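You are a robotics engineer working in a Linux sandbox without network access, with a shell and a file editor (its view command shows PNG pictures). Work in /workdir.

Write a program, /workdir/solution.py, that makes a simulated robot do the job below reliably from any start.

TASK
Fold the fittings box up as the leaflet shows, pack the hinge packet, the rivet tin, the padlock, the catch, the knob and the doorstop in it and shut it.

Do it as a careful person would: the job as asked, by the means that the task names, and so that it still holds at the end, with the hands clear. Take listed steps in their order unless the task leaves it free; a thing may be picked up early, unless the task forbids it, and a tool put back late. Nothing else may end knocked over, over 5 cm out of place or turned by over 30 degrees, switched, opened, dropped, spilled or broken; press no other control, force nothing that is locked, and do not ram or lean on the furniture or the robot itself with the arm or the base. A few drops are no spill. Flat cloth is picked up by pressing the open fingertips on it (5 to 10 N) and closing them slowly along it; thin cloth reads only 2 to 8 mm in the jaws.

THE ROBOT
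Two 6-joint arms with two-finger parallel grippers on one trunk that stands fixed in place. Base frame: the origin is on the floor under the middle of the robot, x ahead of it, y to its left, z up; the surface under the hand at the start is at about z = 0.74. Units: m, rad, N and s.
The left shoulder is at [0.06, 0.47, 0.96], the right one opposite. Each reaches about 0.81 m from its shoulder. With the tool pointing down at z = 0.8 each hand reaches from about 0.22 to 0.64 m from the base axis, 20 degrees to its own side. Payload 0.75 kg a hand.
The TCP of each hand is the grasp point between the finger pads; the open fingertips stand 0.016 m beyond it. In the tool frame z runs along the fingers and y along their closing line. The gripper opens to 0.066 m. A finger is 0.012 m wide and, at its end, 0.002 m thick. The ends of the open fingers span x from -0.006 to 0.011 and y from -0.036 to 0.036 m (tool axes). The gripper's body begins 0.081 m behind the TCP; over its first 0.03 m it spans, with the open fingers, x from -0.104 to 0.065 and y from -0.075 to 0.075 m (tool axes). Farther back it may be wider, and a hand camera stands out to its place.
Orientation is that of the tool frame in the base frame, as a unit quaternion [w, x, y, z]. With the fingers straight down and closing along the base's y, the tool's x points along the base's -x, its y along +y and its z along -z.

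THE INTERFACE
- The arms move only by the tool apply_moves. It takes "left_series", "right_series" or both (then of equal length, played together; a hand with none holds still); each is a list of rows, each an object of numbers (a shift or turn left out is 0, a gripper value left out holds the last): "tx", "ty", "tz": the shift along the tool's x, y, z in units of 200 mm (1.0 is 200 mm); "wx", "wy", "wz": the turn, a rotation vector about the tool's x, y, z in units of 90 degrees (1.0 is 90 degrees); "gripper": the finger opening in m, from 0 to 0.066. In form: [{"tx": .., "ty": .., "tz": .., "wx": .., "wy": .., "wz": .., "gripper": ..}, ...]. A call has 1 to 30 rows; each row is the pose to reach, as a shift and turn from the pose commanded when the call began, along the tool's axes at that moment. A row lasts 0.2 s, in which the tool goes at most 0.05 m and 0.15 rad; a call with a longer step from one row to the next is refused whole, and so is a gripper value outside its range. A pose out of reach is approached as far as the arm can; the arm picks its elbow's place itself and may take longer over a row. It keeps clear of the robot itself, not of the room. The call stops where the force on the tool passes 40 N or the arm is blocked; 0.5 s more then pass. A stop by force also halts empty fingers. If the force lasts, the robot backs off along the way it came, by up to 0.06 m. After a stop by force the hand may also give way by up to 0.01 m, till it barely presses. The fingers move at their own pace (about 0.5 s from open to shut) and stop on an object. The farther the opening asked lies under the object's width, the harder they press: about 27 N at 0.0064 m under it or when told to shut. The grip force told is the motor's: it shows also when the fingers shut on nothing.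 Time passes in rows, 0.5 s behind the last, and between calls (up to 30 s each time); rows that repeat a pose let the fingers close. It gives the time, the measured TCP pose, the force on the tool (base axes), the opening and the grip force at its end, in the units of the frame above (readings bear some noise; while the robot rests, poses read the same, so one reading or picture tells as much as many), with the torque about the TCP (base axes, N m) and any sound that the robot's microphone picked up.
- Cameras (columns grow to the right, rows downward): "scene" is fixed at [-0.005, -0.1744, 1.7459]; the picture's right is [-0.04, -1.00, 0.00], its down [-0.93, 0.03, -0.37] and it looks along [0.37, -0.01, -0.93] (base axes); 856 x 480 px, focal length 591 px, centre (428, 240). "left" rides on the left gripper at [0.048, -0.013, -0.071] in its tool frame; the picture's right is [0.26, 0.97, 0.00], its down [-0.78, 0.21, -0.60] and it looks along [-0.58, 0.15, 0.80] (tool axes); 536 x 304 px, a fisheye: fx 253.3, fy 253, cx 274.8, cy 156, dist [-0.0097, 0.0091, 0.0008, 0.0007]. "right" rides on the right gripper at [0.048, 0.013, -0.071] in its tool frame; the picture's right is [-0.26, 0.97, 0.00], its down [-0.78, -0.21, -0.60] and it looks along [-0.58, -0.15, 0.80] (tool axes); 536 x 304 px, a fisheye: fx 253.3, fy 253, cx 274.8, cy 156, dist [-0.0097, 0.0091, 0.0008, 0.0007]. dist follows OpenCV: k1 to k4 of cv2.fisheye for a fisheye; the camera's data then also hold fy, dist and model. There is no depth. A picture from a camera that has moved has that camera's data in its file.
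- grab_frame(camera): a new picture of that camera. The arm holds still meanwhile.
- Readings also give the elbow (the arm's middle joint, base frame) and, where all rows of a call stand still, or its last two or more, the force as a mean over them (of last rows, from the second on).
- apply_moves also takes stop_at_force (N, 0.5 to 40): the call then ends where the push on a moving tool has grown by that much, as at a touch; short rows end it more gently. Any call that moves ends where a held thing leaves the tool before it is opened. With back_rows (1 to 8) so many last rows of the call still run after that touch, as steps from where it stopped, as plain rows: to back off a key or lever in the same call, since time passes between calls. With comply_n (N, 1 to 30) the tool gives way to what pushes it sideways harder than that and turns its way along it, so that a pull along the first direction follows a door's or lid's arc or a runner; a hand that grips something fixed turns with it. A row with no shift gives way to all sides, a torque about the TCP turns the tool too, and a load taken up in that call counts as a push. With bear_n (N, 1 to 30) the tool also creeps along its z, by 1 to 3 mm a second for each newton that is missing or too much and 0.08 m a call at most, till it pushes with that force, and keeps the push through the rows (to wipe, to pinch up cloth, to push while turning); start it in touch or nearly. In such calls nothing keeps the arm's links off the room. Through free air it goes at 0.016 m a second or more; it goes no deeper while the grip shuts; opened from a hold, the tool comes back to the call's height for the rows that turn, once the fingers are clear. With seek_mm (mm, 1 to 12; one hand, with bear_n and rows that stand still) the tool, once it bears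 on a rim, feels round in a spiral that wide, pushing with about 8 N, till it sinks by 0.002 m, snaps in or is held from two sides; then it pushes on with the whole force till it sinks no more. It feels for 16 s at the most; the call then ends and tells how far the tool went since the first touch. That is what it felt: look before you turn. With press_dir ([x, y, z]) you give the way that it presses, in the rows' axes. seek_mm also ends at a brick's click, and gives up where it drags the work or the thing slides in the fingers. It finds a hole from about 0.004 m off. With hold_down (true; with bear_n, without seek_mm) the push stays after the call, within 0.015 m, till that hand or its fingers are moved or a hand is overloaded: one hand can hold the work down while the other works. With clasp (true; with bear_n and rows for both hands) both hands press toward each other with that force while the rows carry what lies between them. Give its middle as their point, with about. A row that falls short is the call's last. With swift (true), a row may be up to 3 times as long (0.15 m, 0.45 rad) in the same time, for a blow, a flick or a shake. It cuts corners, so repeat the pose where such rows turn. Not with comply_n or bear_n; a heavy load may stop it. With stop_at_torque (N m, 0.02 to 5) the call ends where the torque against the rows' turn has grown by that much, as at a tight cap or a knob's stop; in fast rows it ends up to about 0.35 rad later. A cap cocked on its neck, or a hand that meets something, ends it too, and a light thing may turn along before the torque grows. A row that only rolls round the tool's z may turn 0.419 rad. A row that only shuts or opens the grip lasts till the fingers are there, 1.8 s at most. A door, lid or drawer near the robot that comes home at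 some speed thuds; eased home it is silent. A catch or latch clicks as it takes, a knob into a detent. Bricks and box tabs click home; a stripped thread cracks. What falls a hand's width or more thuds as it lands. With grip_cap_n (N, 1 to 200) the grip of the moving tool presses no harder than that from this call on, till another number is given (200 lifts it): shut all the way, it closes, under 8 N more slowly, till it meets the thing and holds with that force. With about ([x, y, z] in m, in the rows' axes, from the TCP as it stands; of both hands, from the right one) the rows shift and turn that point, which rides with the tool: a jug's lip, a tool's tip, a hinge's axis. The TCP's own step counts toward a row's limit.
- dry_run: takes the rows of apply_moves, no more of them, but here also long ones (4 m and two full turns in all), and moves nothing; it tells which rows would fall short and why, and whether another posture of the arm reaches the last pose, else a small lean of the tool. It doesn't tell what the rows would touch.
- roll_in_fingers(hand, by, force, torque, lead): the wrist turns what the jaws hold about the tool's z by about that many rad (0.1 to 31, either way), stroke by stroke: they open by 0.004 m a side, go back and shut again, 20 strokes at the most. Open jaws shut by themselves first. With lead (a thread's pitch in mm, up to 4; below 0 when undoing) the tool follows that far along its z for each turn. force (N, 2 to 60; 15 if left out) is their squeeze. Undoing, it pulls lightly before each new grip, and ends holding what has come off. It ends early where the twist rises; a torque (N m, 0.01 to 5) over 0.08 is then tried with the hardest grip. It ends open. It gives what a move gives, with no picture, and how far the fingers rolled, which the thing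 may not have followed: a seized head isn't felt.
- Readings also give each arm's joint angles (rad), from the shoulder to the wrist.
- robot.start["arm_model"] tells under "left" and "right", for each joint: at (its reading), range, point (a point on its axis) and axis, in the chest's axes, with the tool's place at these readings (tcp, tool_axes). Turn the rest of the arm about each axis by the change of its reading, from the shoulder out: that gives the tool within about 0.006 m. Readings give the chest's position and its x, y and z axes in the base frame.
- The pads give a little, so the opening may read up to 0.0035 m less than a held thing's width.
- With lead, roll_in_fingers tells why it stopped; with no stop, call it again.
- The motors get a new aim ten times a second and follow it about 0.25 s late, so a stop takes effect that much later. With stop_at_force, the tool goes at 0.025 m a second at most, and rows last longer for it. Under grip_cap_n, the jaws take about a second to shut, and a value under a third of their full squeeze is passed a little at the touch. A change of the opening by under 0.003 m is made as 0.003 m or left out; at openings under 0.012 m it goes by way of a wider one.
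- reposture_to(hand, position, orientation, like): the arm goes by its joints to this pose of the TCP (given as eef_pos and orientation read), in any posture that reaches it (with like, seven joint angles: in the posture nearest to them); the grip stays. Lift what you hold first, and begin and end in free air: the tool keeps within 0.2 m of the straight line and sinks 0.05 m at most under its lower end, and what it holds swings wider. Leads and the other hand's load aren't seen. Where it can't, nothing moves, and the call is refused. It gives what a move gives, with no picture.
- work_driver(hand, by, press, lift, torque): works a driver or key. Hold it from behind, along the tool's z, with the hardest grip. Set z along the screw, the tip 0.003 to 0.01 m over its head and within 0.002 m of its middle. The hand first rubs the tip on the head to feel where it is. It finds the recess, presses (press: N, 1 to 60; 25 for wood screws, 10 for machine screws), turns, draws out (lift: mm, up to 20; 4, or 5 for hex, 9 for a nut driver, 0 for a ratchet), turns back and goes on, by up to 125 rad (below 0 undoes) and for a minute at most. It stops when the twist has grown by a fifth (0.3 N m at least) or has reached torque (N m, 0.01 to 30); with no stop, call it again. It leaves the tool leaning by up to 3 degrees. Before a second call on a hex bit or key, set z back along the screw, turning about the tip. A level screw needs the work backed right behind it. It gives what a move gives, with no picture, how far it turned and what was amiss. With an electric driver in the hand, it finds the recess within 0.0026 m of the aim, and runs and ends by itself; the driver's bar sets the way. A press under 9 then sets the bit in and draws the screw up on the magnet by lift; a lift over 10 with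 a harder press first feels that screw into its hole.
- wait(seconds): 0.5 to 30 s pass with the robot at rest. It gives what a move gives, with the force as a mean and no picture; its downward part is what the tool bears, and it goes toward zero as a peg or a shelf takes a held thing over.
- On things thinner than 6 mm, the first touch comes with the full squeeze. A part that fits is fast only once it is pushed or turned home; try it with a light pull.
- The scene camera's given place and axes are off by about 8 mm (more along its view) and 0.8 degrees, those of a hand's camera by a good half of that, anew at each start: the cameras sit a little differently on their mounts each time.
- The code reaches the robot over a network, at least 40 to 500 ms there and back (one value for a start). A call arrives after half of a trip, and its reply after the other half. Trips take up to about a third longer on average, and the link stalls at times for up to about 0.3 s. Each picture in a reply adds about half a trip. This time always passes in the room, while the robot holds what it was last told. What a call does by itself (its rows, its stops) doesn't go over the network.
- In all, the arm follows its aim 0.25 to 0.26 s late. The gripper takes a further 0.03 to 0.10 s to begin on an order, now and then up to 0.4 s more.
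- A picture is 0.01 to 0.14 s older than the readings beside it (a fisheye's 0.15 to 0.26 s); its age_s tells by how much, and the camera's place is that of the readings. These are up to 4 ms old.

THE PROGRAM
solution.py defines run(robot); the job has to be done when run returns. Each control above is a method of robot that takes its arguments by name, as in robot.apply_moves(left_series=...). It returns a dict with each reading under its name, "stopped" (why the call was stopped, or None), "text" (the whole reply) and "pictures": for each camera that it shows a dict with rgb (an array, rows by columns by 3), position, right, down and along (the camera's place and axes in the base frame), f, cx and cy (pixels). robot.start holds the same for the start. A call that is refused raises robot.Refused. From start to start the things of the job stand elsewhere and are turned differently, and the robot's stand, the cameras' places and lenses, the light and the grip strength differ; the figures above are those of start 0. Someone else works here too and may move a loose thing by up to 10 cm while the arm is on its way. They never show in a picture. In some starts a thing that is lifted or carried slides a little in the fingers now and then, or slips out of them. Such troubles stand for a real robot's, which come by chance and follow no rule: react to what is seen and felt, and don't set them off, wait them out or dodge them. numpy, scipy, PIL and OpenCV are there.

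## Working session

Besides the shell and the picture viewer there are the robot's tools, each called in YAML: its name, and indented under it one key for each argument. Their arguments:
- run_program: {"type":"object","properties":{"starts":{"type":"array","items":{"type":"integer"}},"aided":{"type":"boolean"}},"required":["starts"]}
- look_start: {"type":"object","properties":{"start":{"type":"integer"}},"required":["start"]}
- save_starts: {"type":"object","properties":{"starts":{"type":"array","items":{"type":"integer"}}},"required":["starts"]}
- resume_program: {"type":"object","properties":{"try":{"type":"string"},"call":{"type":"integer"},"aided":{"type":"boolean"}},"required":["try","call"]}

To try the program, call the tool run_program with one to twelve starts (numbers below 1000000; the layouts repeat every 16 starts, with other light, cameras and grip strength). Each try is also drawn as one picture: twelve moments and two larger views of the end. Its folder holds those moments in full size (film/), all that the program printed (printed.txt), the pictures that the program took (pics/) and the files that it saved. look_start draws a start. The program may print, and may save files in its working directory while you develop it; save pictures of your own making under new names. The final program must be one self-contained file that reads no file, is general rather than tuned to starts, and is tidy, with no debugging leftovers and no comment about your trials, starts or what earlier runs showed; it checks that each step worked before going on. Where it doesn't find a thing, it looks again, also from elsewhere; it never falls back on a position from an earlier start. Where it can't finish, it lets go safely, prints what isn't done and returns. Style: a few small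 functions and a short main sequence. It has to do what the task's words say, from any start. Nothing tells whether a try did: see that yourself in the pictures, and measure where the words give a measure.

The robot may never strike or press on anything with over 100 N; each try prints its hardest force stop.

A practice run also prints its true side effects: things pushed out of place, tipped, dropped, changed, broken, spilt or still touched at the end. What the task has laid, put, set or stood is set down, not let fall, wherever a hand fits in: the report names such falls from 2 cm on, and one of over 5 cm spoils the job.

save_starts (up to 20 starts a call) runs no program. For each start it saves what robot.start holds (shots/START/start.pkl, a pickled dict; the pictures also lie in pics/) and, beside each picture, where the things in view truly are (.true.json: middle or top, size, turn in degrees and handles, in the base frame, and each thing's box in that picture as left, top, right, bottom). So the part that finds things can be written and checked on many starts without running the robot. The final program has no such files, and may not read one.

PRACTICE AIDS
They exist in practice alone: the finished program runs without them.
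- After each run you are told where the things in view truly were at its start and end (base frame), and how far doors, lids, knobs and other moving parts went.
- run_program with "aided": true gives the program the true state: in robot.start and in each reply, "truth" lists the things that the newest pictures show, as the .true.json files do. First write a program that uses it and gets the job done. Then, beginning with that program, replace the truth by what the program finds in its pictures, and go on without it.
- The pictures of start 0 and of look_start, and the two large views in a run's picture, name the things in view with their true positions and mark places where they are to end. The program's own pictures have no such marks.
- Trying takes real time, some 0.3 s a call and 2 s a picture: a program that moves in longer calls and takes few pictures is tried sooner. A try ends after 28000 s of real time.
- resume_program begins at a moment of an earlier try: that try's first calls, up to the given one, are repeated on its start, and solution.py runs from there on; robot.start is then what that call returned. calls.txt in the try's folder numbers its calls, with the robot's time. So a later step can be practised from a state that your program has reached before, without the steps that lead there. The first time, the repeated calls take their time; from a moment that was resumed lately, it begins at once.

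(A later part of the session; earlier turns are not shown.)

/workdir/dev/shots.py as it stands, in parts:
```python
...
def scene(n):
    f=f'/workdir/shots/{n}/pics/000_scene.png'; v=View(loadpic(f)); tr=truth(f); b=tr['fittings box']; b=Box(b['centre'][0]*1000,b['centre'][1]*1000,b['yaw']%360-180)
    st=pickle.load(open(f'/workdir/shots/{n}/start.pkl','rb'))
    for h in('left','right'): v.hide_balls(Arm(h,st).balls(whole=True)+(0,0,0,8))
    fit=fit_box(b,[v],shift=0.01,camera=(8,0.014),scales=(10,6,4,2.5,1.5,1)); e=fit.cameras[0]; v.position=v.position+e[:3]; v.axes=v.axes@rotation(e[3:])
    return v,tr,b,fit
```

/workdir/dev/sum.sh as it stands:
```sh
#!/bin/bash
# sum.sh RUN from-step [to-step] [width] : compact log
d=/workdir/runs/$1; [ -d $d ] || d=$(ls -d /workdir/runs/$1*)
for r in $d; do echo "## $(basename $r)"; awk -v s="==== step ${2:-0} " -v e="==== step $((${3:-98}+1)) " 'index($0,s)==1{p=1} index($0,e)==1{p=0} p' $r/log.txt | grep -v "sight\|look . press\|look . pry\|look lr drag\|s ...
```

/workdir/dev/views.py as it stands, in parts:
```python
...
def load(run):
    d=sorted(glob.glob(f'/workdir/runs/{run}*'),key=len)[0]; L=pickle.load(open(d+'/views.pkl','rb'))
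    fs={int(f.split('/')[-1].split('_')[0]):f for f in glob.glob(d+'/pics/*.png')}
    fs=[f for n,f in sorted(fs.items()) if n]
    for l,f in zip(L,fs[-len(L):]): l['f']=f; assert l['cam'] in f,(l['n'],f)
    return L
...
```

```bash
cd /workdir; sed -n '1,/^def pack_all/p' dev/src_083/k_main.py | sed -n '3,8p;42,90p'; grep -n "WINGS\|^ON_\|^BEHIND\|^FLAP" dev/src_083/*.py; sed -n '/^def fold_back_wall/,/^def /p;/^def flap_goal/,/^def lid_goal/p' dev/src_083/j_lid.py | head -60; cat dev/t5.py
```

```text
def stations(job):
    """Where the box is to lie for the side walls, the front wall, the lid's panels and the back wall."""
    edge = MAP[job.room.bench & (abs(MAP[..., 1]) < 10)][:, 0].min()
    return vec((np.clip(edge + 162, 400, 422), 75, 0), (390, 40, 0), (np.clip(edge + 150, 392, 410), 95, 0), (385, 5, 0))


        job.look(*job.arms, scan={'front': (40, 55, 90), 'top': (50, 70), 'inner': (10, 55, 105)})
        raise Failed('the tabs do not click')
    job.box.angles.update(dict.fromkeys(WALLS, 90), top=80, inner=100)


def fold_lid_panels(job):
    drag(job, stations(job)[2])
    for crease, u in zip(WINGS, (-30, 30)):
        fold(job, job.right, ON_LID[u], crease, 172, 1.5, 88)
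    fold(job, job.right, BY_LID_HINGE, FLAP, 112, 3, 52)


def fold_back(job):
    if slope(job.box) < 10:
        drag(job, stations(job)[3])
        for name in ('near back ear', 'far back ear'):
            fold_ear(job, job.right, ON_FRONT_WALL, name, 148, 83)
    crease_back(job)


def pack_all(job):
dev/src_083/i_fold.py:10:ON_BASE = Hold((0, -5, 3))
dev/src_083/i_fold.py:11:BEHIND_BASE = Hold((0, -55, 3), width=OPEN)
dev/src_083/i_fold.py:12:ON_LID = {u: Hold((u, -178, 3)) for u in (-30, 30)}
dev/src_083/i_fold.py:14:ON_FRONT_WALL = Hold((0, 69, 55), push=(0, -3, -15))
dev/src_083/i_fold.py:122:WINGS = Crease('far wing', (92.3, -205), 43.2, 126, 90, 30, 10), Crease('near wing', (-92.3, -205), 43.2, 126, 90, 12, 12)
dev/src_083/i_fold.py:124:FLAP = Crease('flap', (0, -263.3), 42.8, 175, 0, 8, 13)
dev/src_083/k_main.py:49:    for crease, u in zip(WINGS, (-30, 30)):
import sys,pickle,glob
sys.path.insert(0,'/workdir/dev')
from built import *
np.set_printoptions(suppress=True,linewidth=200,precision=2)
J=[pickle.load(open(f,'rb'))[0] for f in sorted(glob.glob('/workdir/runs/08[02]*/ck6.pkl'))]
tree=cKDTree(np.vstack([j.room.boards for j in J]))
L,R=J[0].arms; L.offsets=R.offsets=np.zeros(6)
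def chk(tag,arm,G,other=None):
    Q=[arm.solve(g) for g in G]; B=[arm.balls(q,g.width) for (q,e),g in zip(Q,G)]
    print(tag,'ease',[round(e) for q,e in Q],'board',round(min((tree.query(b[:,:3])[0]-b[:,3]).min() for b in B)),'head',[round(headroom(b)[b[:,3]>15].min()) for b in B],'jump',round(abs(np.diff([q for q,e in Q]+[Q[-1][0]],axis=0)).max(),2), 'gap',other is not None and round(min(gap(b,other) for b in B)))
for pl in ((385,8,0),(393,18,2),(378,-2,-2)):
    box=Box(*pl); print(pl)
    g=ON_LID.goal(box,L); chk('hold',L,[g.raised(35),g]); hb=L.balls(L.solve(g)[0],40)
    chk('pry',R,[FLAP.goal(box,a) for a in (0,16,32)],hb)
    g=ON_FRONT_WALL.goal(box,L); hb=L.balls(L.solve(g)[0],40)
    chk('back',R,[flap_goal(box,(0,0,15),36,53,15),flap_goal(box,(0,0,15),36,30,15)]+[flap_goal(box,a,pull=5) for a in np.linspace((25,0,15),(90,8,0),9)],hb)
    chk('flap',R,[flap_goal(box,(39,0,10),36,53,15)]+[flap_goal(box,a,pull=5) for a in np.linspace((39,0,10),(25,5,115),9)]+[flap_goal(box,(39,2,62),36,75,16)],hb)
    chk('press',L,[at(box,(0,v,z),FRONT.axes(t),w,-FRONT.finger) for v,z,t,w in ((35,76,45,31),(35,76,30,36),(38,74,20,66),(40,54,20,66),(40,110,20,66))])
```

```bash
cd /workdir; dev/sum.sh 085_start48 12 | head -24 | cut -c1-190; dev/sum.sh 085_start63 4 | cut -c1-190; dev/sum.sh 085_start50 0 | cut -c1-190; grep plan runs/085_start50/log.txt | head -3
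```

```text
## 085_start48
==== step 12 call 920 t1594 cpu89 23:07 shutting the lid
929 t1617 state raised [347 3 -17] B=39 L=6 P=62 nw=97 l[-2 64 56]e[-2 0 -2]w39F[ 2 -1 22] r[ 1 -74 166]e[ 0 0 -1]w40F[-7 -8 1]
936 t1625 look l tip_lid 0.32 [348 0 -15] [ 1.3 -4.3 2.4] B=94/90 L=59/62 P=66/62
940 t1633 state touched [347 4 -17] B=90 L=64 P=73 nw=97 l[ 1 60 103]e[-2 0 -3]w31F[-7 7 4] r[ 1 33 110]e[1 2 0]w40F[-5 -6 3]
946 t1640 state backed [348 4 -17] B=90 L=63 P=74 nw=97 l[ 2 59 104]e[ 0 0 -2]w31F[-6 5 3] r[ 4 -83 44]e[-1 -1 1]w66F[1 3 4]
948 t1642 state 118 [357 -6 -17] B=84 L=68 P=76 nw=96 l[ 3 53 105]e[11 9 7]w30F[-6 17 8] r[ 0 -84 38]e[ 6 -8 -4]w66F[-1 -6 2]
950 t1644 state 78 [358 -10 -17] B=87 L=83 P=64 nw=95 l[ 2 68 68]e[12 16 1]w29F[5 9 7] r[ -2 -82 37]e[ 7 -10 -5]w66F[-2 -6 3]
952 t1646 state freed [356 -9 -16] B=90 L=79 P=68 nw=95 l[-9 73 63]e[-2 -2 0]w66F[ 8 -11 -4] r[ -9 -80 37]e[-1 -7 -5]w66F[-3 -3 1]
954 t1648 state down [356 -9 -16] B=90 L=88 P=16 nw=95 l[-9 75 46]e[-2 -3 3]w66F[ 0 0 13] r[ -9 -79 37]e[-1 -7 -5]w66F[-3 -4 2]
957 t1656 state home [356 -9 -16] B=90 L=88 P=-5 nw=95 l[-9 76 44]e[-2 -2 1]w66F[ 0 -2 19] r[ -9 -79 37]e[-1 -6 -5]w66F[-2 -3 2]
968 t1676 look S review 0.49 [360 -5 -16] [ 4.4 -2. -0.6] B=70/52 L=23/53 P=58/16 fw=96/90
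977 t1702 look S inspect 0.49 [358 -5 -15] [ 2.4 -2.5 -0.1] B=51/52 L=64/53 P=61/16 fw=99/90
977 t1702 FAILED the lid does not stay shut ['shut:1871'] r[ -51 -233 147]e[ 1 -1 1]w66F[-1 -2 -7]
981 t1721 look S review 0.49 [361 -5 -16] [ 4.5 -2.3 -0.7] B=69/52 L=23/53 P=59/16 fw=99/90
990 t1745 look S inspect 0.49 [359 -5 -15] [ 2.5 -2.5 -0.1] B=51/52 L=64/53 P=60/16 fw=100/90
1000 t1781 state raised [356 -3 -15] B=52 L=54 P=16 nw=95 l[ 0 64 56]e[-2 1 -2]w40F[ 2 0 21] r[ 1 -75 170]e[-1 0 3]w40F[ 8 11 -3]
1002 t1784 FAILED stopped in row 9 (right hand): FORCE 40 N ['shut:1866', 'tip_lid:1724', 'tip:1722', 'move:843', 'play:828'] l[ 1 75 55]e[0 0 0]w41F[-1 3 3] r[ 2 13 180]e[0 0 0]w40F[6 7 0]
1009 t1800 look S review 0.50 [369 17 -16] [ 5.1 -3.8 -0.2] B=73/61 L=18/61 P=76/20 nbe=86/95 fw=98/89
1018 t1826 look S inspect 0.51 [365 19 -16] [ 1.4 -2.4 -0.4] B=51/51 L=47/53 P=71/20 fw=97/89
1028 t1862 state raised [364 21 -16] B=51 L=53 P=20 nw=95 l[ 0 63 56]e[-2 0 -2]w39F[ 3 -3 17] r[ 1 -76 167]e[-1 0 -1]w40F[-8 -9 1]
 force 1030 right [-14. -20. 25.] tip
1033 t1869 FAILED stopped in row 4 (right hand): FORCE 40 N ['shut:1866', 'tip_lid:1728', 'tip:1722', 'move:843', 'play:828'] l[ -2 112 104]e[0 0 0]w40F[-4 1 0] r[ 2 37 175]e[0 0 0]w40F[7 7 
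## 085_start63
==== step 4 call 251 t464 cpu29 22:44 the front wall
259 t474 state lean0.5 [398 38 0] fs=74 ns=81 ffe=79 nfe=82 nbe=-7 l[ -5 157 10]e[-4 4 0]w66F[-9 12 19] r[ -4 -47 6]e[ 0 -1 0]w65F[ 0 1 20]
260 t475 state lean0.8 [398 38 0] fs=74 ns=81 ffe=79 nfe=82 nbe=-7 l[ -5 157 11]e[0 0 0]w66F[ 4 4 14] r[ -4 -47 6]e[0 0 0]w65F[-1 -1 23]
261 t476 state lean1 [398 38 0] fs=74 ns=81 ffe=79 nfe=82 nbe=-7 l[ -5 157 11]e[0 0 0]w66F[ 4 7 15] r[ -4 -47 6]e[0 0 0]w65F[-1 -3 22]
263 t481 state pried [398 37 0] F=26 T=12 I=11 fs=74 ns=81 ffe=79 nfe=82 nbe=-7 l[ -9 129 70]e[ -5 -14 3]w66F[ 1 4 -7] r[ -4 -46 6]e[0 0 0]w66F[-2 -6 24]
271 t497 state bent [398 37 0] F=90 T=7 I=6 fs=74 ns=80 ffe=91 nfe=82 nbe=-7 l[ 1 39 109]e[ 2 -1 2]w66F[-6 6 3] r[ -4 -47 6]e[ 0 -1 0]w66F[-1 1 24]
276 t500 look lr bend 0.39 [393 41 0] [-5.2 4.3 0.5] F=51/50
281 t517 state bent [398 37 0] F=21 I=10 fs=74 ns=80 ffe=79 nfe=82 nbe=-7 l[ -2 126 23]e[0 0 0]w8F[-1 1 6] r[ -4 -47 6]e[ 0 -1 0]w66F[ 0 1 25]
286 t521 look lr prefold_wall 0.33 [392 40 0] [-5.6 3.4 0.5] F=34/34 T=50/47 I=-2/2 fs=83/74 ns=85/80
==== step 5 call 286 t521 cpu31 22:46 locking the front wall
291 t530 state 85 [398 37 0] F=76 T=66 I=4 fs=74 ns=80 ffe=90 nfe=86 nbe=-7 l[ 0 92 61]e[2 6 2]w66F[-8 9 3] r[ -4 -47 6]e[ 0 -1 0]w66F[-1 1 24]
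294 t534 state 112 [398 37 0] F=84 I=10 fs=74 ns=80 ffe=106 nfe=98 nbe=-7 l[ 6 64 41]e[7 6 8]w48F[-9 9 14] r[ -4 -47 6]e[ 0 -1 0]w66F[-1 2 24]
296 t535 state 160 [398 37 0] F=90 T=36 fs=92 ns=80 ffe=104 nfe=90 nbe=-7 l[ 6 62 39]e[ 7 -7 21]w32F[-8 4 20] r[ -4 -47 6]e[ 0 -1 0]w66F[ 0 2 24]
 !! 298 left hand out of reach, approached as far as the arm can: row 1 (row 1: the arm can't take that pose from this posture; short by 0.0 m and 0.07 rad)
298 t537 FAILED a pose was out of reach ['lock_front:1817', 'seat_tabs:1559', 'grip:846', 'move:843', 'play:828'] l[ 6 62 39]e[0 0 0]w36F[ 5 -5 1] r[ -4 -47 6]e[0 0 0]w66F[ 0 2 25]
307 t556 item doorstop [418 658 740 0] 0.31 [-248. 373.5 0. 0. ]
307 t556 look S review 0.50 [394 44 1] [-3.5 8. 0.7] F=83/48 T=40/52 I=7/46
316 t577 look S inspect 0.42 [393 41 0] [-5.4 5.2 0.5] F=87/48 T=39/52 I=5/46
316 t577 look S inspect 0.42 [393 41 0] [-5.1 5.1 0.4] F=87/48 T=54/52 I=7/46
316 t577 look S inspect 0.42 [393 41 0] [-5.1 5.1 0.4] F=87/48 I=7/46
316 t577 look S inspect 0.47 [392 41 0] [-5.6 4.8 0.5] F=49/48 T=60/52 I=14/46
316 t577 look S inspect 0.49 [393 41 0] [-5.1 5.1 0.4] I=11/46
325 t609 FAILED stopped in row 9 (left hand): FORCE 40 N ['lock_front:1816', 'roll_wall:1543', 'move:843', 'play:828'] l[-1 75 55]e[0 0 0]w46F[ 2 -2 4] r[ -6 -45 6]e[0 0 0]w66F[-5 -4 3]
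334 t627 item doorstop [416 652 740 0] 0.31 [-250. 368.5 0. 0. ]
334 t627 look S review 0.46 [395 40 0] [-4.8 5.3 0.6] I=11/46
343 t648 look S inspect 0.47 [394 40 0] [-5.8 4.9 0.5] F=48/49 I=10/46
343 t648 look S inspect 0.47 [394 40 0] [-5.8 4.9 0.5] I=13/46
343 t648 look S inspect 0.47 [394 40 0] [-5.8 4.9 0.5] I=18/46
343 t648 look S inspect 0.47 [394 40 0] [-5.7 4.9 0.5] F=48/49 I=16/46
343 t648 look S inspect 0.48 [394 40 0] [-5.7 4.9 0.5] T=78/52 I=19/46
354 t685 state 112 [400 34 -1] F=79 T=56 I=59 fs=81 ns=83 ffe=112 nfe=88 nbe=-7 l[ 0 61 38]e[2 0 6]w49F[-9 11 15] r[ -7 -46 6]e[ 0 0 -1]w66F[ 0 4 22]
 force 356 left [-14. 14. 27.] roll_wall
356 t686 state 160 [400 34 -1] F=86 T=6 fs=81 ns=83 ffe=112 nfe=89 nbe=-7 l[ 0 59 42]e[ 2 -12 24]w43F[-14 14 27] r[ -7 -46 6]e[ 0 0 -1]w65F[ 1 3 21]
361 t689 look lr lock_front 0.37 [394 37 0] [-6.2 3.4 0.8] F=49/48 T=35/27 I=48/55
361 t689 FAILED the tabs do not click ['lock_front:1820'] l[ -3 78 104]e[ 0 2 -2]w53F[ 0 -1 -7] r[ -7 -46 6]e[0 0 0]w66F[ 0 3 22]
## 085_start50
==== step 0 call 0 t0 cpu0 22:35 finding the box
5 t12 item padlock [ 540 -415 740 161] 0.33 [ 9.5 -11.2 0. -15. ]
5 t12 item rivet tin [ 335 -362 740 0] 0.43 [ 7. -8.5 0. 0. ]
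5 t12 item doorstop [ 392 -482 740 0] 0.18 [ -79.5 -736.5 0. 0. ]
5 t12 item catch [ 643 -172 740 45] 0.42 [ 107. -380.5 0. 52. ]
5 t12 look S calibrate 0.68 [438 -11 -9] [ 4. -5.2 0.2]
30 t82 item padlock [ 532 -406 740 184] 0.30 [ 0.5 -2.7 0. 8. ]
30 t82 item rivet tin [ 335 -368 740 0] 0.43 [ 7. -14. 0. 0.]
30 t82 item doorstop [ 409 -470 740 0] 0.19 [ -63. -724. 0. 0.]
30 t82 item catch [ 645 -257 740 135] 0.49 [ 109. -466. 0. -38.]
30 t82 look S calibrate 0.68 [434 -9 -9] [ 0. -3.2 0.1]
==== step 1 call 30 t82 cpu7 22:36 making room
30 t82 FAILED the knob is out of reach ['make_room:1791', 'clear_way:1244', 'carry:1204', 'approach:1165'] 
33 t86 item padlock [ 532 -406 740 184] 0.31 [ 0.5 -2.7 0. 8. ]
33 t86 item rivet tin [ 348 -380 740 0] 0.52 [ 20. -25.5 0. 0. ]
33 t86 item doorstop [ 439 -472 740 0] 0.15 [ -33. -726. 0. 0.]
33 t86 item catch [ 634 -244 740 86] 0.39 [ 98.5 -452.5 0. -87. ]
33 t86 look S review 0.68 [434 -9 -9] [ 0. -3.2 0.1]
33 t86 FAILED the knob is out of reach ['make_room:1791', 'clear_way:1244', 'carry:1204', 'approach:1165'] 
36 t90 item padlock [ 536 -410 740 183] 0.32 [ 4.5 -6.7 0. 7. ]
36 t90 item rivet tin [ 348 -380 740 0] 0.52 [ 20. -26. 0. 0.]
36 t90 item doorstop [ 433 -474 740 0] 0.16 [ -39. -728. 0. 0.]
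36 t90 item catch [ 645 -257 740 135] 0.48 [ 109. -466. 0. -38.]
36 t90 look S review 0.68 [434 -9 -9] [-0. -3.3 0.1]
36 t90 FAILED the knob is out of reach ['make_room:1791', 'clear_way:1244', 'carry:1204', 'approach:1165'] 
30 t82 plan knob -88.0 ('left', [0.0, 0.0, -1.0], [598, -285, 740, 0])
33 t86 plan knob -88.0 ('left', [0.0, 0.0, -1.0], [600, -270, 740, 0])
36 t90 plan knob -88.0 ('left', [0.0, 0.0, -1.0], [605, -212, 740, 0])
```

```bash
cd /workdir; grep -h "tip_lid\|state touched\|state backed\|state 118\|state 78\|tuck_flap" runs/080*/log.txt runs/082_start4[35]/log.txt | sed -E 's/ +/ /g; s/ (T|I|fbe|nbe|fw|nw)=[0-9]+(\/[0-9]+)?//g' | cut -c1-170 | head -50; ls runs/085_start50/pics | head -30
```

```text
814 t1392 look l tuck_flap 0.44 [397 16 0] [ 0.6 -2.1 -0.1] B=90/90 L=60/60 P=50/49
819 t1399 look l tuck_flap 0.45 [385 17 0] [-10.6 -0.8 -0.4] B=96/90 L=52/61 P=50/49
824 t1406 state backed [397 22 0] B=90 L=49 P=68 l[-10 50 139]e[-2 2 0]w31F8 r[-12 -83 42]e[ 0 0 -1]w66F5
826 t1409 state 118 [407 11 -2] B=84 L=66 P=79 l[-10 53 106]e[9 7 8]w31F20 r[ -9 -85 39]e[ 11 -11 -3]w66F6
828 t1412 state 78 [410 5 -3] B=86 L=77 P=81 l[-10 66 78]e[13 9 11]w31F21 r[ -7 -83 38]e[ 15 -15 -4]w66F9
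832 t1416 look l tuck_flap 0.43 [401 19 -1] [-0.7 -1.6 0.3] B=94/74 L=57/44 P=110/62
867 t1499 look l tuck_flap 0.46 [403 20 -2] [-0.7 -2.1 0.1] B=88/84 L=63/67 P=24/48
870 t1506 look l tuck_flap 0.35 [402 19 -2] [-1.9 -2.6 0. ] L=65/67 P=29/48
873 t1512 state backed [405 23 -2] B=86 L=57 P=65 l[ 2 66 112]e[ 1 1 -4]w31F5 r[ -3 -84 42]e[ 0 -1 0]w66F13
875 t1515 state 118 [405 23 -3] B=82 L=54 P=129 l[ 2 33 104]e[ 2 -4 6]w31F13 r[ 1 -86 41]e[ 3 -3 -2]w66F13
877 t1517 state 78 [405 30 -2] B=78 L=44 P=69 l[-8 27 68]e[-9 -8 1]w31F5 r[ -4 -89 41]e[-1 0 -1]w66F10
881 t1521 look l tuck_flap 0.42 [403 29 -2] [-1.6 -1.6 -0. ] B=89/72 L=77/44 P=90/69
644 t1175 look l tuck_flap 0.38 [395 94 0] [ 2.4 -7.3 0. ] B=87/-0 L=77/29 P=28/62
648 t1181 look l tuck_flap 0.39 [399 93 0] [ 5.8 -8.5 0.5] B=95/-0 L=68/29 P=23/62
654 t1190 state backed [393 101 0] L=29 P=62 l[ 11 64 112]e[2 0 3]w31F6 r[ 9 -89 42]e[ 2 -2 0]w66F6
656 t1193 state 118 [393 101 0] L=29 P=62 l[ 4 22 103]e[-5 -9 5]w31F10 r[ 9 -88 43]e[ 3 -1 1]w66F8
658 t1196 state 78 [393 101 0] L=29 P=62 l[ 4 30 69]e[-5 -7 2]w31F3 r[ 9 -88 45]e[ 3 -1 2]w66F6
662 t1200 look l tuck_flap 0.41 [399 92 0] [ 6.4 -8.5 0.5] B=95/-0 L=83/29 P=91/62
760 t1375 look l tuck_flap 0.47 [394 18 -1] [ 0.7 -1.2 -0.1] B=90/90 L=61/61 P=39/36
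764 t1382 look l tuck_flap 0.44 [385 20 -1] [-8.5 1.2 -0. ] L=52/60 P=43/36
770 t1391 state backed [394 23 -1] B=90 L=53 P=53 l[ -6 50 141]e[ 0 0 -1]w31F10 r[ -9 -84 43]e[ 1 -2 1]w66F8
772 t1394 state 118 [394 22 -1] B=84 L=68 P=110 l[ -3 35 103]e[ 3 -3 4]w31F13 r[ -5 -84 44]e[ 5 -4 2]w66F7
774 t1397 state 78 [394 20 -1] B=86 L=80 P=109 l[-4 44 69]e[ 2 -2 2]w32F7 r[ -4 -82 45]e[ 6 -4 3]w66F6
778 t1401 look l tuck_flap 0.50 [394 20 -1] [ 0.5 -0.5 -0.3] L=78/80 P=89/93
700 t1213 look l tuck_flap 0.34 [397 18 -1] [-3.7 -1.6 -0.5] B=90/89 L=63/62 P=61/35
706 t1221 look l tuck_flap 0.34 [404 7 -3] [ 0.6 -9.1 0.3] L=60/65 P=67/10
711 t1229 state backed [404 16 -3] B=84 L=60 P=29 l[-13 31 114]e[-16 -18 3]w30F7 r[ 0 -88 42]e[-1 0 0]w66F9
713 t1232 state 118 [404 16 -3] B=82 L=58 P=29 l[-20 5 108]e[-23 -26 9]w30F11 r[ 1 -88 42]e[0 0 0]w66F5
715 t1234 state 78 [404 14 -4] B=85 L=73 P=4 l[-19 14 77]e[-22 -25 10]w32F8 r[ 2 -86 42]e[0 0 0]w66F5
720 t1239 look l tuck_flap 0.31 [398 -25 -5] [-10.2 -58.5 -0.3] B=103/87 L=75/59 P=105/29
838 t1498 look l tuck_flap 0.43 [390 14 0] [-7.4 -0.5 -0.1] B=90/90 L=59/60 P=41/38
841 t1504 look l tuck_flap 0.38 [383 14 0] [-14.3 -1.2 0.1] B=96/90 L=52/59 P=43/38
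847 t1513 state backed [398 16 0] B=90 L=54 P=50 l[-11 50 140]e[ 1 0 -2]w32F6 r[-15 -82 43]e[ 0 -1 1]w66F11
849 t1515 state 118 [398 12 -1] B=85 L=70 P=107 l[-11 40 101]e[ 2 -1 2]w32F13 r[-10 -82 43]e[ 3 -5 1]w66F12
851 t1518 state 78 [397 11 -1] B=86 L=82 P=104 l[-13 48 67]e[-1 0 0]w30F6 r[ -9 -81 43]e[ 3 -5 1]w66F12
855 t1522 look l tuck_flap 0.51 [387 13 0] [-9.7 2.1 0.8] L=67/82 P=67/93
894 t1608 look l tuck_flap 0.37 [390 11 -1] [-8. -1.3 -0.3] B=110/86 L=42/81 P=52/93
897 t1614 look l tuck_flap 0.31 [401 24 -1] [ 2.8 11.7 0.2] B=109/86 L=36/81 P=54/93
903 t1622 state backed [401 24 -2] B=89 L=78 P=96 l[ 4 27 170]e[ 1 0 -2]w31F5 r[ 4 -78 47]e[3 1 5]w66F15
905 t1626 state 118 [401 24 -3] B=89 L=78 P=96 l[ -6 30 101]e[ -7 -10 3]w31F10 r[ 5 -78 47]e[3 1 5]w66F13
907 t1629 state 78 [401 25 -3] B=89 L=90 P=90 l[-6 35 69]e[-8 -9 3]w31F5 r[ 5 -79 47]e[2 1 5]w66F14
911 t1632 look l tuck_flap 0.41 [393 24 -2] [-7.8 -0.7 0.9] B=114/88 L=81/92 P=103/88
737 t1341 look l tuck_flap 0.36 [396 14 0] [-1.3 -4. -0.3] B=90/90 L=61/61 P=48/46
741 t1347 look l tuck_flap 0.31 [395 14 -1] [-1.6 -3.9 -0.8] L=60/60 P=44/46
746 t1355 state backed [398 20 0] B=90 L=58 P=62 l[ 3 56 122]e[2 0 0]w31F8 r[ -5 -85 43]e[-1 0 1]w66F13
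748 t1357 state 118 [398 19 0] B=84 L=67 P=109 l[ 4 32 103]e[ 2 -3 5]w31F14 r[ -2 -87 43]e[ 2 -3 0]w66F11
750 t1360 state 78 [398 17 0] B=86 L=80 P=110 l[ 2 40 70]e[ 1 -3 3]w32F6 r[ -2 -85 43]e[ 2 -4 1]w66F10
754 t1364 look l tuck_flap 0.43 [395 15 -1] [-2.8 -2.4 -0.8] L=80/79 P=87/93
719 t1454 look l tip_lid 0.40 [381 27 0] [ 2.2 -5.1 -0.7] B=88/90 L=62/60 P=47/62
722 t1462 state touched [379 32 1] B=90 L=60 P=64 l[ 5 56 117]e[-2 1 -2]w31F[2 0 5] r[ 4 24 110]e[ 1 1 -1]w40F[-2 -4 3]
000_left.json
000_left.png
000_right.json
000_right.png
000_scene.json
000_scene.png
007_scene.json
007_scene.png
008_scene.json
008_scene.png
010_left.json
010_left.png
013_left.json
013_left.png
016_left.json
016_left.png
019_left.json
019_left.png
024_right.json
024_right.png
027_right.json
027_right.png
030_right.json
030_right.png
034_right.json
034_right.png
041_scene.json
041_scene.png
044_scene.json
044_scene.png
```

```bash
cd /workdir/dev; cat zm.py pv.py; ls ../runs/085_start58/pics | tail -60 | tr '\n' ' '; grep -n "grab_frame" ../runs/085_start58/calls.txt | sed -n '/^80[0-9]/p' | head
```

```text
from lib import *
T=[]
for s in sys.argv[2:]:
    run,n=s.split(':'); f=glob.glob(f'/workdir/runs/{run}/pics/{n}_*.png')[0]
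    im=np.clip(255*(cv2.imread(f)/255)**0.6,0,255).astype(np.uint8)
    im=im[130:290,290:570] if 'scene' in f else cv2.rotate(im,cv2.ROTATE_180)[70:300,90:490]
    T.append(label(cv2.resize(im,(800,460),interpolation=cv2.INTER_CUBIC),s))
sheet(T,int(sys.argv[1]))
from lib import *
run,a,b=sys.argv[1],int(sys.argv[2]),int(sys.argv[3]); cams=sys.argv[5] if len(sys.argv)>5 else 'lrs'
T=[]
for f in sorted(glob.glob(f'/workdir/runs/{run}/pics/*.png'),key=lambda f:int(f.split('/')[-1].split('_')[0])):
    n,c=f.split('/')[-1][:-4].split('_'); n=int(n)
    if a<=n<=b and c[0] in cams:
        im=np.clip(255*(cv2.imread(f)/255)**0.8,0,255).astype(np.uint8)
        im=cv2.resize(im[120:300,270:587],(536,304)) if c=='scene' else cv2.rotate(im,cv2.ROTATE_180)
        T.append(label(im,f'{n} {c}'))
print(len(T)); sheet(T,int(sys.argv[4]))
806_left.json 806_left.png 822_left.json 822_left.png 830_scene.json 830_scene.png 836_left.json 836_left.png 840_scene.json 840_scene.png 843_scene.json 843_scene.png 845_scene.json 845_scene.png 847_scene.json 847_scene.png 849_scene.json 849_scene.png 851_scene.json 851_scene.png 854_scene.json 854_scene.png 864_scene.json 864_scene.png 866_left.json 866_left.png 868_left.json 868_left.png 871_right.json 871_right.png 873_right.json 873_right.png 879_scene.json 879_scene.png 881_left.json 881_left.png 883_left.json 883_left.png 886_right.json 886_right.png 888_right.json 888_right.png 891_left.json 891_left.png 900_scene.json 900_scene.png 912_scene.json 912_scene.png 914_left.json 914_left.png 916_left.json 916_left.png 919_right.json 919_right.png 921_right.json 921_right.png 924_left.json 924_left.png 931_scene.json 931_scene.png 802:802 1362.6 s grab_frame
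804:804 1364.7 s grab_frame
806:806 1367.0 s grab_frame
808:808 1369.4 s grab_frame
```

```bash
cd /workdir; for r in 080_start2 080_start3 080_start8 082_start43 082_start45; do echo "## $r"; awk '/shutting the lid/{p=1} p' runs/$r/log.txt | grep "state\|heard\|review\|FAILED" | sed -E 's/ +/ /g; s/ (T|I)=[0-9]+(\/[0-9]+)?//g' | cut -c1-180 | tail -12; done; grep -n "def crease_back" -A40 dev/src_083/j_lid.py | head -5
```

```text
## 080_start2
754 t1368 state raised [388 18 2] B=37 L=19 P=62 fbe=91 nbe=86 fw=99 nw=98 l[ 0 63 57]e[-1 2 -1]w40F20 r[-10 -76 169]e[-2 1 2]w40F11
770 t1391 state backed [394 23 -1] B=90 L=53 P=53 fbe=91 nbe=86 fw=99 nw=98 l[ -6 50 141]e[ 0 0 -1]w31F10 r[ -9 -84 43]e[ 1 -2 1]w66F8
772 t1394 state 118 [394 22 -1] B=84 L=68 P=110 fbe=91 nbe=86 fw=99 nw=98 l[ -3 35 103]e[ 3 -3 4]w31F13 r[ -5 -84 44]e[ 5 -4 2]w66F7
774 t1397 state 78 [394 20 -1] B=86 L=80 P=109 fbe=91 nbe=86 fw=99 nw=97 l[-4 44 69]e[ 2 -2 2]w32F7 r[ -4 -82 45]e[ 6 -4 3]w66F6
781 t1413 state home [394 20 -2] B=89 L=94 P=86 fbe=91 nbe=86 fw=99 nw=97 l[ 5 59 47]e[ 1 6 -7]w0F15 r[ -2 -83 46]e[ 6 -4 4]w66F3
## 080_start3
694 t1206 state raised [395 17 1] B=37 L=7 P=63 fbe=89 nbe=89 fw=98 nw=97 l[-2 65 59]e[0 2 0]w40F21 r[-12 -67 167]e[-2 1 0]w40F10
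711 t1229 state backed [404 16 -3] B=84 L=60 P=29 fbe=89 nbe=89 fw=98 nw=97 l[-13 31 114]e[-16 -18 3]w30F7 r[ 0 -88 42]e[-1 0 0]w66F9
713 t1232 state 118 [404 16 -3] B=82 L=58 P=29 fbe=89 nbe=89 fw=98 nw=97 l[-20 5 108]e[-23 -26 9]w30F11 r[ 1 -88 42]e[0 0 0]w66F5
715 t1234 state 78 [404 14 -4] B=85 L=73 P=4 fbe=89 nbe=89 fw=98 nw=97 l[-19 14 77]e[-22 -25 10]w32F8 r[ 2 -86 42]e[0 0 0]w66F5
723 t1251 state home [407 28 -3] B=56 L=47 P=29 fbe=89 nbe=89 fw=97 nw=97 l[-20 -5 45]e[-20 -3 -10]w0F6 r[ 7 -106 42]e[ 9 -6 0]w66F2
## 080_start8
731 t1333 state raised [392 17 2] B=40 L=36 P=65 fbe=91 nbe=86 fw=98 nw=98 l[ 0 61 58]e[ 2 3 -1]w40F20 r[-10 -77 169]e[-1 1 2]w40F10
746 t1355 state backed [398 20 0] B=90 L=58 P=62 fbe=91 nbe=86 fw=98 nw=98 l[ 3 56 122]e[2 0 0]w31F8 r[ -5 -85 43]e[-1 0 1]w66F13
748 t1357 state 118 [398 19 0] B=84 L=67 P=109 fbe=91 nbe=86 fw=98 nw=98 l[ 4 32 103]e[ 2 -3 5]w31F14 r[ -2 -87 43]e[ 2 -3 0]w66F11
750 t1360 state 78 [398 17 0] B=86 L=80 P=110 fbe=91 nbe=86 fw=98 nw=97 l[ 2 40 70]e[ 1 -3 3]w32F6 r[ -2 -85 43]e[ 2 -4 1]w66F10
757 t1376 state home [398 17 0] B=90 L=93 P=87 fbe=91 nbe=86 fw=98 nw=97 l[ 0 55 47]e[-2 5 -7]w0F14 r[ -1 -87 44]e[ 2 -5 1]w66F4
## 082_start43
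712 t1444 state raised [378 30 1] B=37 L=6 P=62 fbe=91 nbe=88 fw=99 nw=99 l[-3 56 54]e[-7 -1 -4]w40F[ 0 -2 14] r[ 3 -82 167]e[ 0 -1 0]w40F[-9 -8 1]
722 t1462 state touched [379 32 1] B=90 L=60 P=64 fbe=91 nbe=88 fw=99 nw=99 l[ 5 56 117]e[-2 1 -2]w31F[2 0 5] r[ 4 24 110]e[ 1 1 -1]w40F[-2 -4 3]
727 t1469 state backed [379 32 1] B=90 L=60 P=66 fbe=91 nbe=90 fw=99 nw=99 l[ 4 56 116]e[-2 1 -4]w31F[0 0 5] r[ 2 -82 43]e[1 2 1]w66F[ 9 8 -7]
729 t1472 state 118 [379 32 1] B=84 L=68 P=114 fbe=90 nbe=89 fw=99 nw=99 l[ 4 31 102]e[-2 -4 4]w31F[-7 8 5] r[ 5 -86 43]e[ 4 -2 1]w66F[ 7 5 -7]
731 t1474 state 78 [379 30 0] B=86 L=82 P=109 fbe=89 nbe=90 fw=98 nw=99 l[ 4 41 68]e[-2 -1 1]w31F[1 2 6] r[ 6 -84 44]e[ 3 -2 2]w66F[ 6 4 -6]
738 t1492 state home [379 30 0] B=89 L=94 P=86 fbe=89 nbe=90 fw=98 nw=99 l[ 1 55 48]e[-5 5 -6]w0F[ 0 0 16] r[ 6 -86 43]e[ 3 -5 1]w66F[ 4 2 -3]
749 t1515 look S review 0.70 [380 28 0] [ 1.3 -1.7 0.4] L=88/94
## 082_start45
715 t1231 state raised [389 1 -3] B=25 L=33 P=62 fbe=87 nbe=87 fw=98 nw=97 l[-5 67 58]e[-1 -1 0]w40F[-2 0 17] r[ -1 -69 168]e[2 1 1]w40F[-8 -7 0]
727 t1247 state touched [389 1 -3] B=90 L=63 P=71 fbe=87 nbe=87 fw=98 nw=97 l[ -3 62 110]e[-2 -1 0]w31F[-8 8 4] r[ -2 38 110]e[1 2 0]w40F[-3 -5 2]
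732 t1253 state backed [389 1 -3] B=90 L=62 P=74 fbe=90 nbe=90 fw=98 nw=97 l[ -2 61 109]e[-1 -1 -1]w31F[-6 6 4] r[ -4 -76 43]e[-1 1 1]w66F[ 7 6 -8]
734 t1254 state 118 [389 1 -3] B=84 L=68 P=116 fbe=89 nbe=89 fw=98 nw=97 l[ -2 38 101]e[-1 -4 3]w31F[-8 11 7] r[ -1 -80 43]e[ 2 -2 1]w66F[ 6 4 -7]
736 t1257 state 78 [389 0 -4] B=86 L=81 P=112 fbe=89 nbe=89 fw=97 nw=97 l[-3 45 69]e[-1 -3 2]w31F[2 2 6] r[ 0 -79 43]e[ 2 -2 1]w66F[ 6 2 -7]
743 t1272 state home [389 0 -4] B=90 L=92 P=88 fbe=90 nbe=89 fw=97 nw=96 l[-5 60 48]e[-3 6 -7]w0F[ 2 0 14] r[ 2 -81 43]e[ 3 -5 1]w66F[ 3 2 -4]
754 t1292 look S review 0.62 [387 6 -2] [-1.8 4.6 0.7]
64:def crease_back(job):
65-    """Stands the back wall up and keeps it there a while. It then leans back far enough for the packing."""
66-    raise_lid(job)
67-    job.wait(4)
68-    job.move(job.right, *(lid_goal(job.box, a) for a in (80, 65, 50, 40)), lid_goal(job.box, 33, reach=170), step=20)
```

```bash
cd /workdir/dev; python3 zm.py 2 085_start58:840 085_start58:845 085_start58:836 085_start58:847; cp ../tmp/a.png ../tmp/b.png
```

```text
(no output)
```

View /workdir/tmp/b.png

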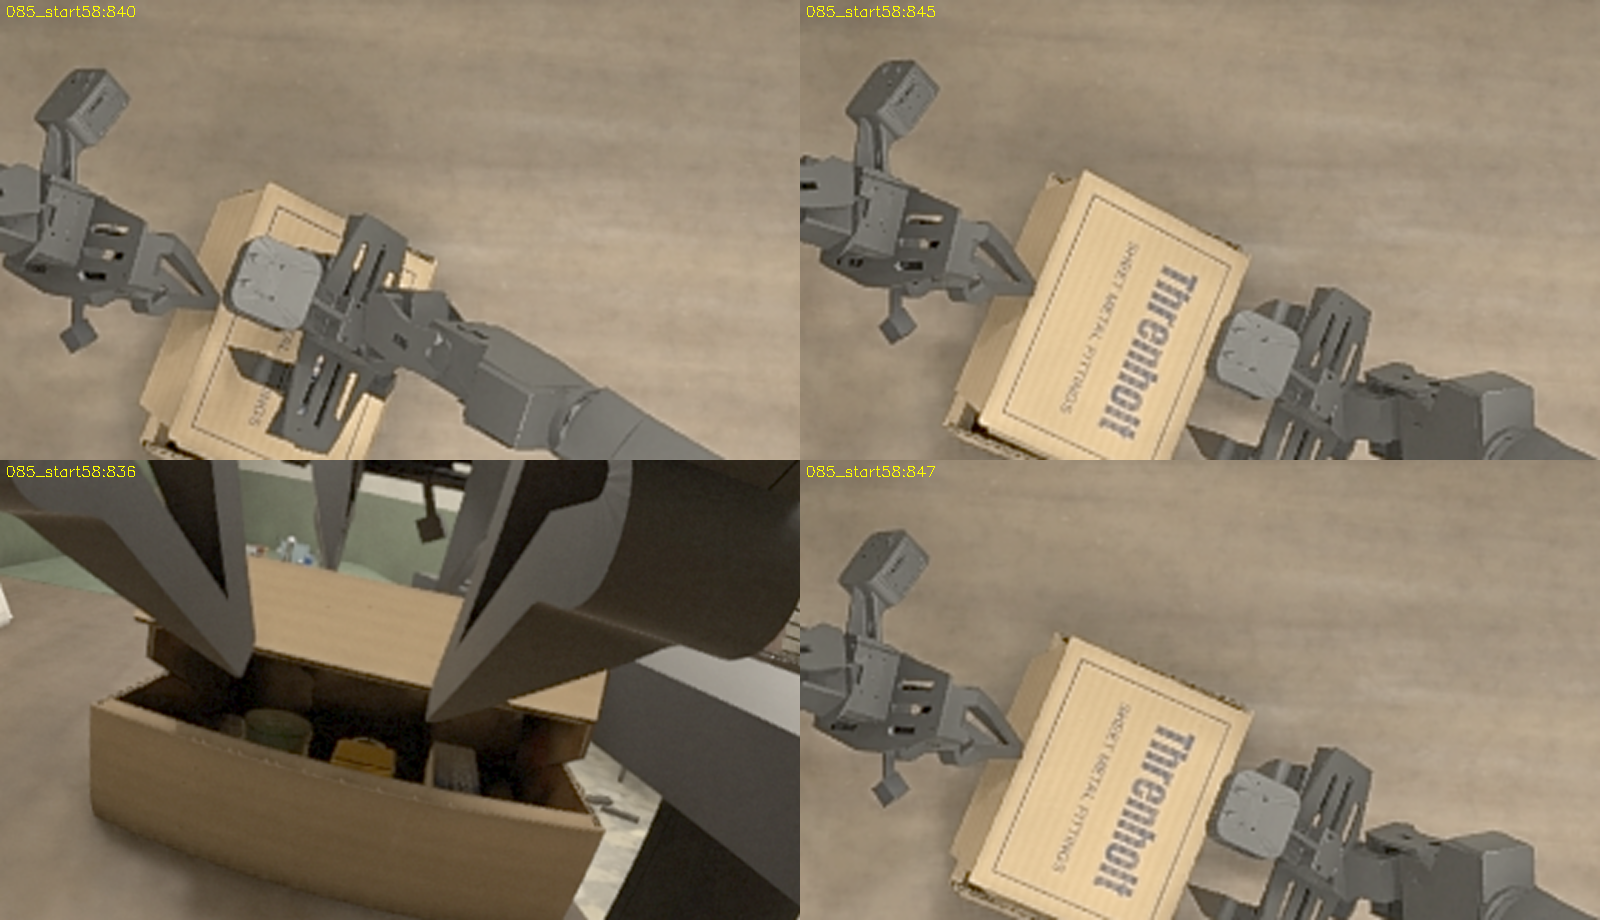

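View /workdir/runs/085_start50/pics/041_scene.png

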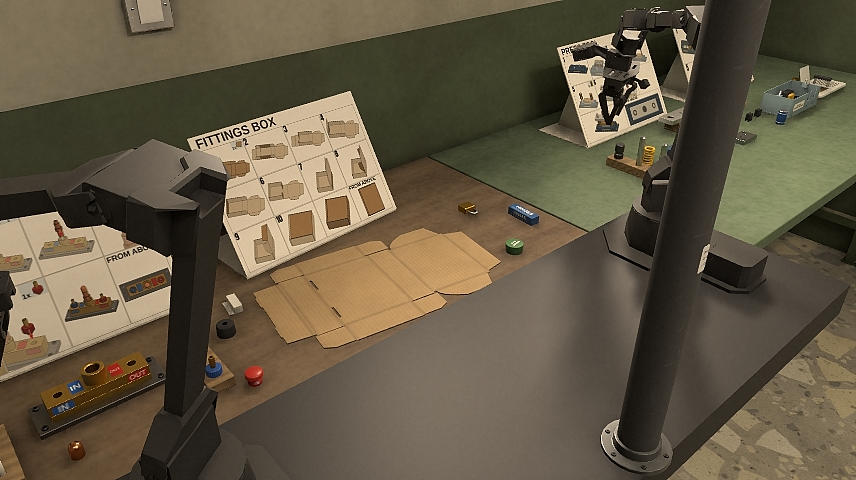

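```bash
cd /workdir; ls shots | tr '\n' ' '; python3 - <<'E'
import glob,json,numpy as np
seen={}
for f in glob.glob('shots/*/pics/*scene.json')+glob.glob('runs/*/pics/000_scene.json'):
    s=f.split('/')[1]; s=int(s.split('start')[-1]) if s.split('start')[-1].isdigit() else None
    if s is None: continue
    d=json.load(open(f)); seen[s]=d
for s in sorted(seen):
    d=seen[s]; p=np.array(d['position'])
    if abs(p[0])>0.12 or abs(p[1])>0.3 or p[2]<1.55: print(s,np.round(p,2),np.round(d['along'],2),round(d['f']))
P=np.array([d['position'] for d in seen.values()]); print(len(seen),np.percentile(P,[5,50,95],axis=0))
E
```

```text
0 1 10 11 12 13 14 15 2 3 4 5 6 7 8 9 2 [ 0.23 -0.24  1.77] [ 0.14  0.13 -0.98] 406
3 [0.19 0.06 1.8 ] [ 0.11 -0.08 -0.99] 435
4 [ 0.2  -0.13  1.76] [ 0.11  0.08 -0.99] 377
7 [ 0.03 -0.32  2.12] [ 0.19  0.13 -0.97] 609
9 [0.13 0.   1.75] [ 0.23 -0.13 -0.96] 541
10 [ 0.24 -0.32  1.72] [ 0.1   0.35 -0.93] 435
11 [0.21 0.27 1.71] [ 0.24 -0.34 -0.91] 467
12 [ 0.13 -0.38  1.87] [ 0.26  0.3  -0.92] 659
13 [0.22 0.22 1.75] [ 0.13 -0.18 -0.97] 416
14 [0.16 0.09 1.78] [ 0.24  0.07 -0.97] 659
25 [ 0.17 -0.14  1.78] [ 0.21  0.05 -0.98] 440
37 [0.04 0.8  1.67] [ 0.26 -0.59 -0.76] 459
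39 [ 0.19 -0.13  1.8 ] [ 0.12 -0.02 -0.99] 503
41 [-0.06 -0.42  2.04] [ 0.33  0.25 -0.91] 610
42 [ 0.25 -0.17  1.75] [ 0.04  0.17 -0.98] 375
43 [ 0.23 -0.16  1.76] [ 0.16  0.15 -0.98] 469
44 [ 0.2  -0.02  1.85] [ 0.2  -0.   -0.98] 493
45 [ 0.08 -0.69  1.87] [ 0.23  0.56 -0.79] 659
46 [0.13 0.05 1.77] [ 0.25  0.11 -0.96] 659
47 [ 0.19 -0.21  1.74] [ 0.36  0.25 -0.9 ] 572
49 [ 0.18 -0.17  1.77] [ 0.22  0.23 -0.95] 582
50 [-0.48  0.59  1.5 ] [ 0.65 -0.56 -0.51] 659
53 [0.16 0.12 1.77] [ 0.16 -0.15 -0.98] 496
61 [ 0.2  -0.61  1.5 ] [ 0.21  0.67 -0.71] 517
62 [-0.06  0.68  1.92] [ 0.33 -0.41 -0.85] 659
63 [-0.14 -0.91  2.16] [ 0.36  0.54 -0.76] 659
1000 [-0.08 -0.44  1.62] [ 0.39  0.41 -0.83] 533
1001 [ 0.2  -0.11  1.78] [ 0.19 -0.01 -0.98] 544
1004 [ 0.09 -0.78  1.68] [ 0.24  0.5  -0.83] 468
1005 [ 0.23 -0.04  1.77] [ 0.11  0.09 -0.99] 417
43 [[-0.09006 -0.68464  1.62649]
 [ 0.1008  -0.1253   1.7724 ]
 [ 0.22839  0.5544   2.11353]]
```

```bash
cd /workdir; dev/sum.sh 085_start63 2 3 | cut -c1-170; for r in runs/085*; do echo $(basename $r) $(grep "look lr bend" $r/log.txt | grep -o " [fn]s=[0-9/]*" | head -4 | tr '\n' ' ') "|" $(grep "prefold_wall" $r/log.txt | cut -d']' -f3) "|" $(grep "state 160" $r/log.txt | head -1| grep -o "e\[[^]]*\]w[0-9]*" | head -1) $(grep -c "state pried" $r/log.txt); done
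```

```text
## 085_start63
==== step 2 call 131 t263 cpu20 22:40 the side walls
143 t286 state lean0.5 [425 65 -1] l[112 18 6]e[3 4 0]w66F[19 -7 5] r[-7 3 6]e[0 0 0]w40F[-6 0 22]
144 t287 state lean0.8 [425 65 -1] l[109 19 7]e[-3 1 1]w66F[ 26 -10 5] r[-7 3 6]e[0 0 0]w40F[-1 5 22]
 force 145 left [ 32. -13. 3.] pry
145 t288 state lean1 [424 66 0] l[109 18 7]e[-1 1 0]w66F[ 32 -13 3] r[-6 3 6]e[0 0 0]w41F[-1 6 23]
147 t293 state pried [422 67 1] fs=36 l[100 18 38]e[-5 5 3]w66F[28 -8 -2] r[-6 2 6]e[-2 1 0]w41F[-12 -5 25]
157 t310 state bent [421 66 1] fs=138 ffe=-8 fbe=-8 l[52 15 35]e[4 3 6]w30F[12 -5 4] r[-6 3 6]e[-4 1 0]w40F[ 0 5 23]
163 t318 look lr bend 0.52 [415 71 1] [-5.6 4.9 0.3] fs=82/81 ffe=-5/-1 fbe=-1/-1
170 t328 state lean0.5 [420 65 1] fs=81 l[-122 16 4]e[-2 1 -1]w66F[-11 7 12] r[-7 3 6]e[-2 -1 0]w38F[10 10 19]
171 t329 state lean0.8 [419 64 1] fs=81 l[-119 17 5]e[2 0 0]w66F[-12 4 9] r[-8 3 6]e[-2 -1 0]w38F[19 19 17]
 force 172 right [21. 18. 18.] pry
172 t330 state lean1 [419 64 1] fs=81 l[-119 16 5]e[ 0 -1 0]w66F[-18 7 10] r[-11 1 6]e[-3 -2 0]w38F[21 18 18]
174 t335 state pried [420 63 1] fs=81 ns=34 l[-111 16 33]e[ 1 -2 0]w66F[-15 1 -2] r[-11 0 6]e[-2 -3 0]w38F[17 14 21]
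183 t352 state bent [420 63 1] fs=81 ns=144 nfe=-21 nbe=-21 l[-55 14 32]e[ 3 -1 4]w30F[-7 9 10] r[-10 0 6]e[-1 -3 0]w40F[-2 -2 24]
189 t359 look lr bend 0.44 [414 67 2] [-6.6 3.7 0.6] ns=85/84 nfe=-5/-7 nbe=-5/-7
==== step 3 call 189 t359 cpu23 22:42 the front ears
 route 191 right 21 8 [-28, 154]
233 t425 look l fold_ear 0.49 [392 44 1] [-6.3 5. 0.7] nfe=-8/-7
236 t438 state bent [398 39 0] fs=81 ns=81 nfe=140 nbe=-7 l[-79 35 27]e[-7 -4 1]w12F[-4 7 2] r[ -4 -47 6]e[ 1 -2 -1]w66F[ 1 2 22]
240 t442 look lr fold_ear 0.43 [393 45 1] [-5.1 5.6 1.3] nfe=82/82
244 t448 look l fold_ear 0.47 [395 42 1] [-2.5 4. 1.3] ffe=-1/-1
247 t461 state bent [398 38 0] fs=74 ns=81 ffe=135 nfe=82 nbe=-7 l[65 35 28]e[ 1 -4 0]w12F[-9 9 2] r[ -4 -47 6]e[ 1 -2 0]w66F[ 1 2 24]
251 t464 look lr fold_ear 0.42 [393 41 1] [-4.5 2.5 0.8] ffe=78/79
085_start1000 fs=80/81 ns=87/86 | F=38/36 T=47/47 I=-2/2 nbe=-5/-13 | e[5 2 5]w25 4
085_start1004 fs=81/80 ns=86/86 | F=34/33 T=49/48 I=-2/2 nbe=-5/-12 | e[ 5 -1 6]w24 5
085_start48 fs=81/81 ns=87/86 | F=37/36 T=48/47 I=-2/2 nbe=-5/-11 | e[5 2 4]w25 10
085_start49 fs=82/81 ns=87/86 | F=38/36 T=52/48 I=6/2 nbe=-5/-12 | e[ 5 -3 5]w26 5
085_start50 | | 0
085_start51 fs=81/82 ns=83/82 | F=34/34 T=48/45 I=-4/1 ns=84/77 | e[6 1 4]w24 7
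085_start53 fs=83/82 ns=87/86 | F=38/36 T=46/48 I=14/1 | e[ 5 -3 6]w25 4
085_start55 fs=81/80 ns=86/86 | F=33/32 T=50/49 I=-2/1 | e[6 1 4]w24 7
085_start58 fs=79/80 ns=86/86 | F=33/32 T=49/48 I=-1/1 ns=85/80 nbe=-5/-13 | e[5 1 4]w24 8
085_start61 fs=80/81 ns=86/86 | F=37/35 T=47/48 I=-1/1 nbe=-5/-12 | e[7 1 5]w24 7
085_start62 fs=80/82 ns=86/86 | F=34/33 T=50/48 I=-2/1 ns=86/81 nbe=-3/-13 | e[2 1 8]w24 5
085_start63 fs=82/81 ns=85/84 | F=34/34 T=50/47 I=-2/2 fs=83/74 ns=85/80 | e[ 7 -7 21]w32 3
```

save_starts:
  starts: [200,201,202,203,204,205,206,207,208,209,210,211,212,213,214,215,216,217,218,219]

```text
shots/200: start.pkl, pics/000_scene.true.json, pics/000_right.true.json, pics/000_left.true.json
shots/201: start.pkl, pics/000_scene.true.json, pics/000_right.true.json, pics/000_left.true.json
shots/202: start.pkl, pics/000_scene.true.json, pics/000_right.true.json, pics/000_left.true.json
shots/203: start.pkl, pics/000_scene.true.json, pics/000_right.true.json, pics/000_left.true.json
shots/204: start.pkl, pics/000_scene.true.json, pics/000_right.true.json, pics/000_left.true.json
shots/205: start.pkl, pics/000_scene.true.json, pics/000_right.true.json, pics/000_left.true.json
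shots/206: start.pkl, pics/000_scene.true.json, pics/000_right.true.json, pics/000_left.true.json
shots/207: start.pkl, pics/000_scene.true.json, pics/000_right.true.json, pics/000_left.true.json
shots/208: start.pkl, pics/000_scene.true.json, pics/000_right.true.json, pics/000_left.true.json
shots/209: start.pkl, pics/000_scene.true.json, pics/000_right.true.json, pics/000_left.true.json
shots/210: start.pkl, pics/000_scene.true.json, pics/000_right.true.json, pics/000_left.true.json
shots/211: start.pkl, pics/000_scene.true.json, pics/000_right.true.json, pics/000_left.true.json
shots/212: start.pkl, pics/000_scene.true.json, pics/000_right.true.json, pics/000_left.true.json
shots/213: start.pkl, pics/000_scene.true.json, pics/000_right.true.json, pics/000_left.true.json
shots/214: start.pkl, pics/000_scene.true.json, pics/000_right.true.json, pics/000_left.true.json
shots/215: start.pkl, pics/000_scene.true.json, pics/000_right.true.json, pics/000_left.true.json
shots/216: start.pkl, pics/000_scene.true.json, pics/000_right.true.json, pics/000_left.true.json
shots/217: start.pkl, pics/000_scene.true.json, pics/000_right.true.json, pics/000_left.true.json
shots/218: start.pkl, pics/000_scene.true.json, pics/000_right.true.json, pics/000_left.true.json
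shots/219: start.pkl, pics/000_scene.true.json, pics/000_right.true.json, pics/000_left.true.json
```

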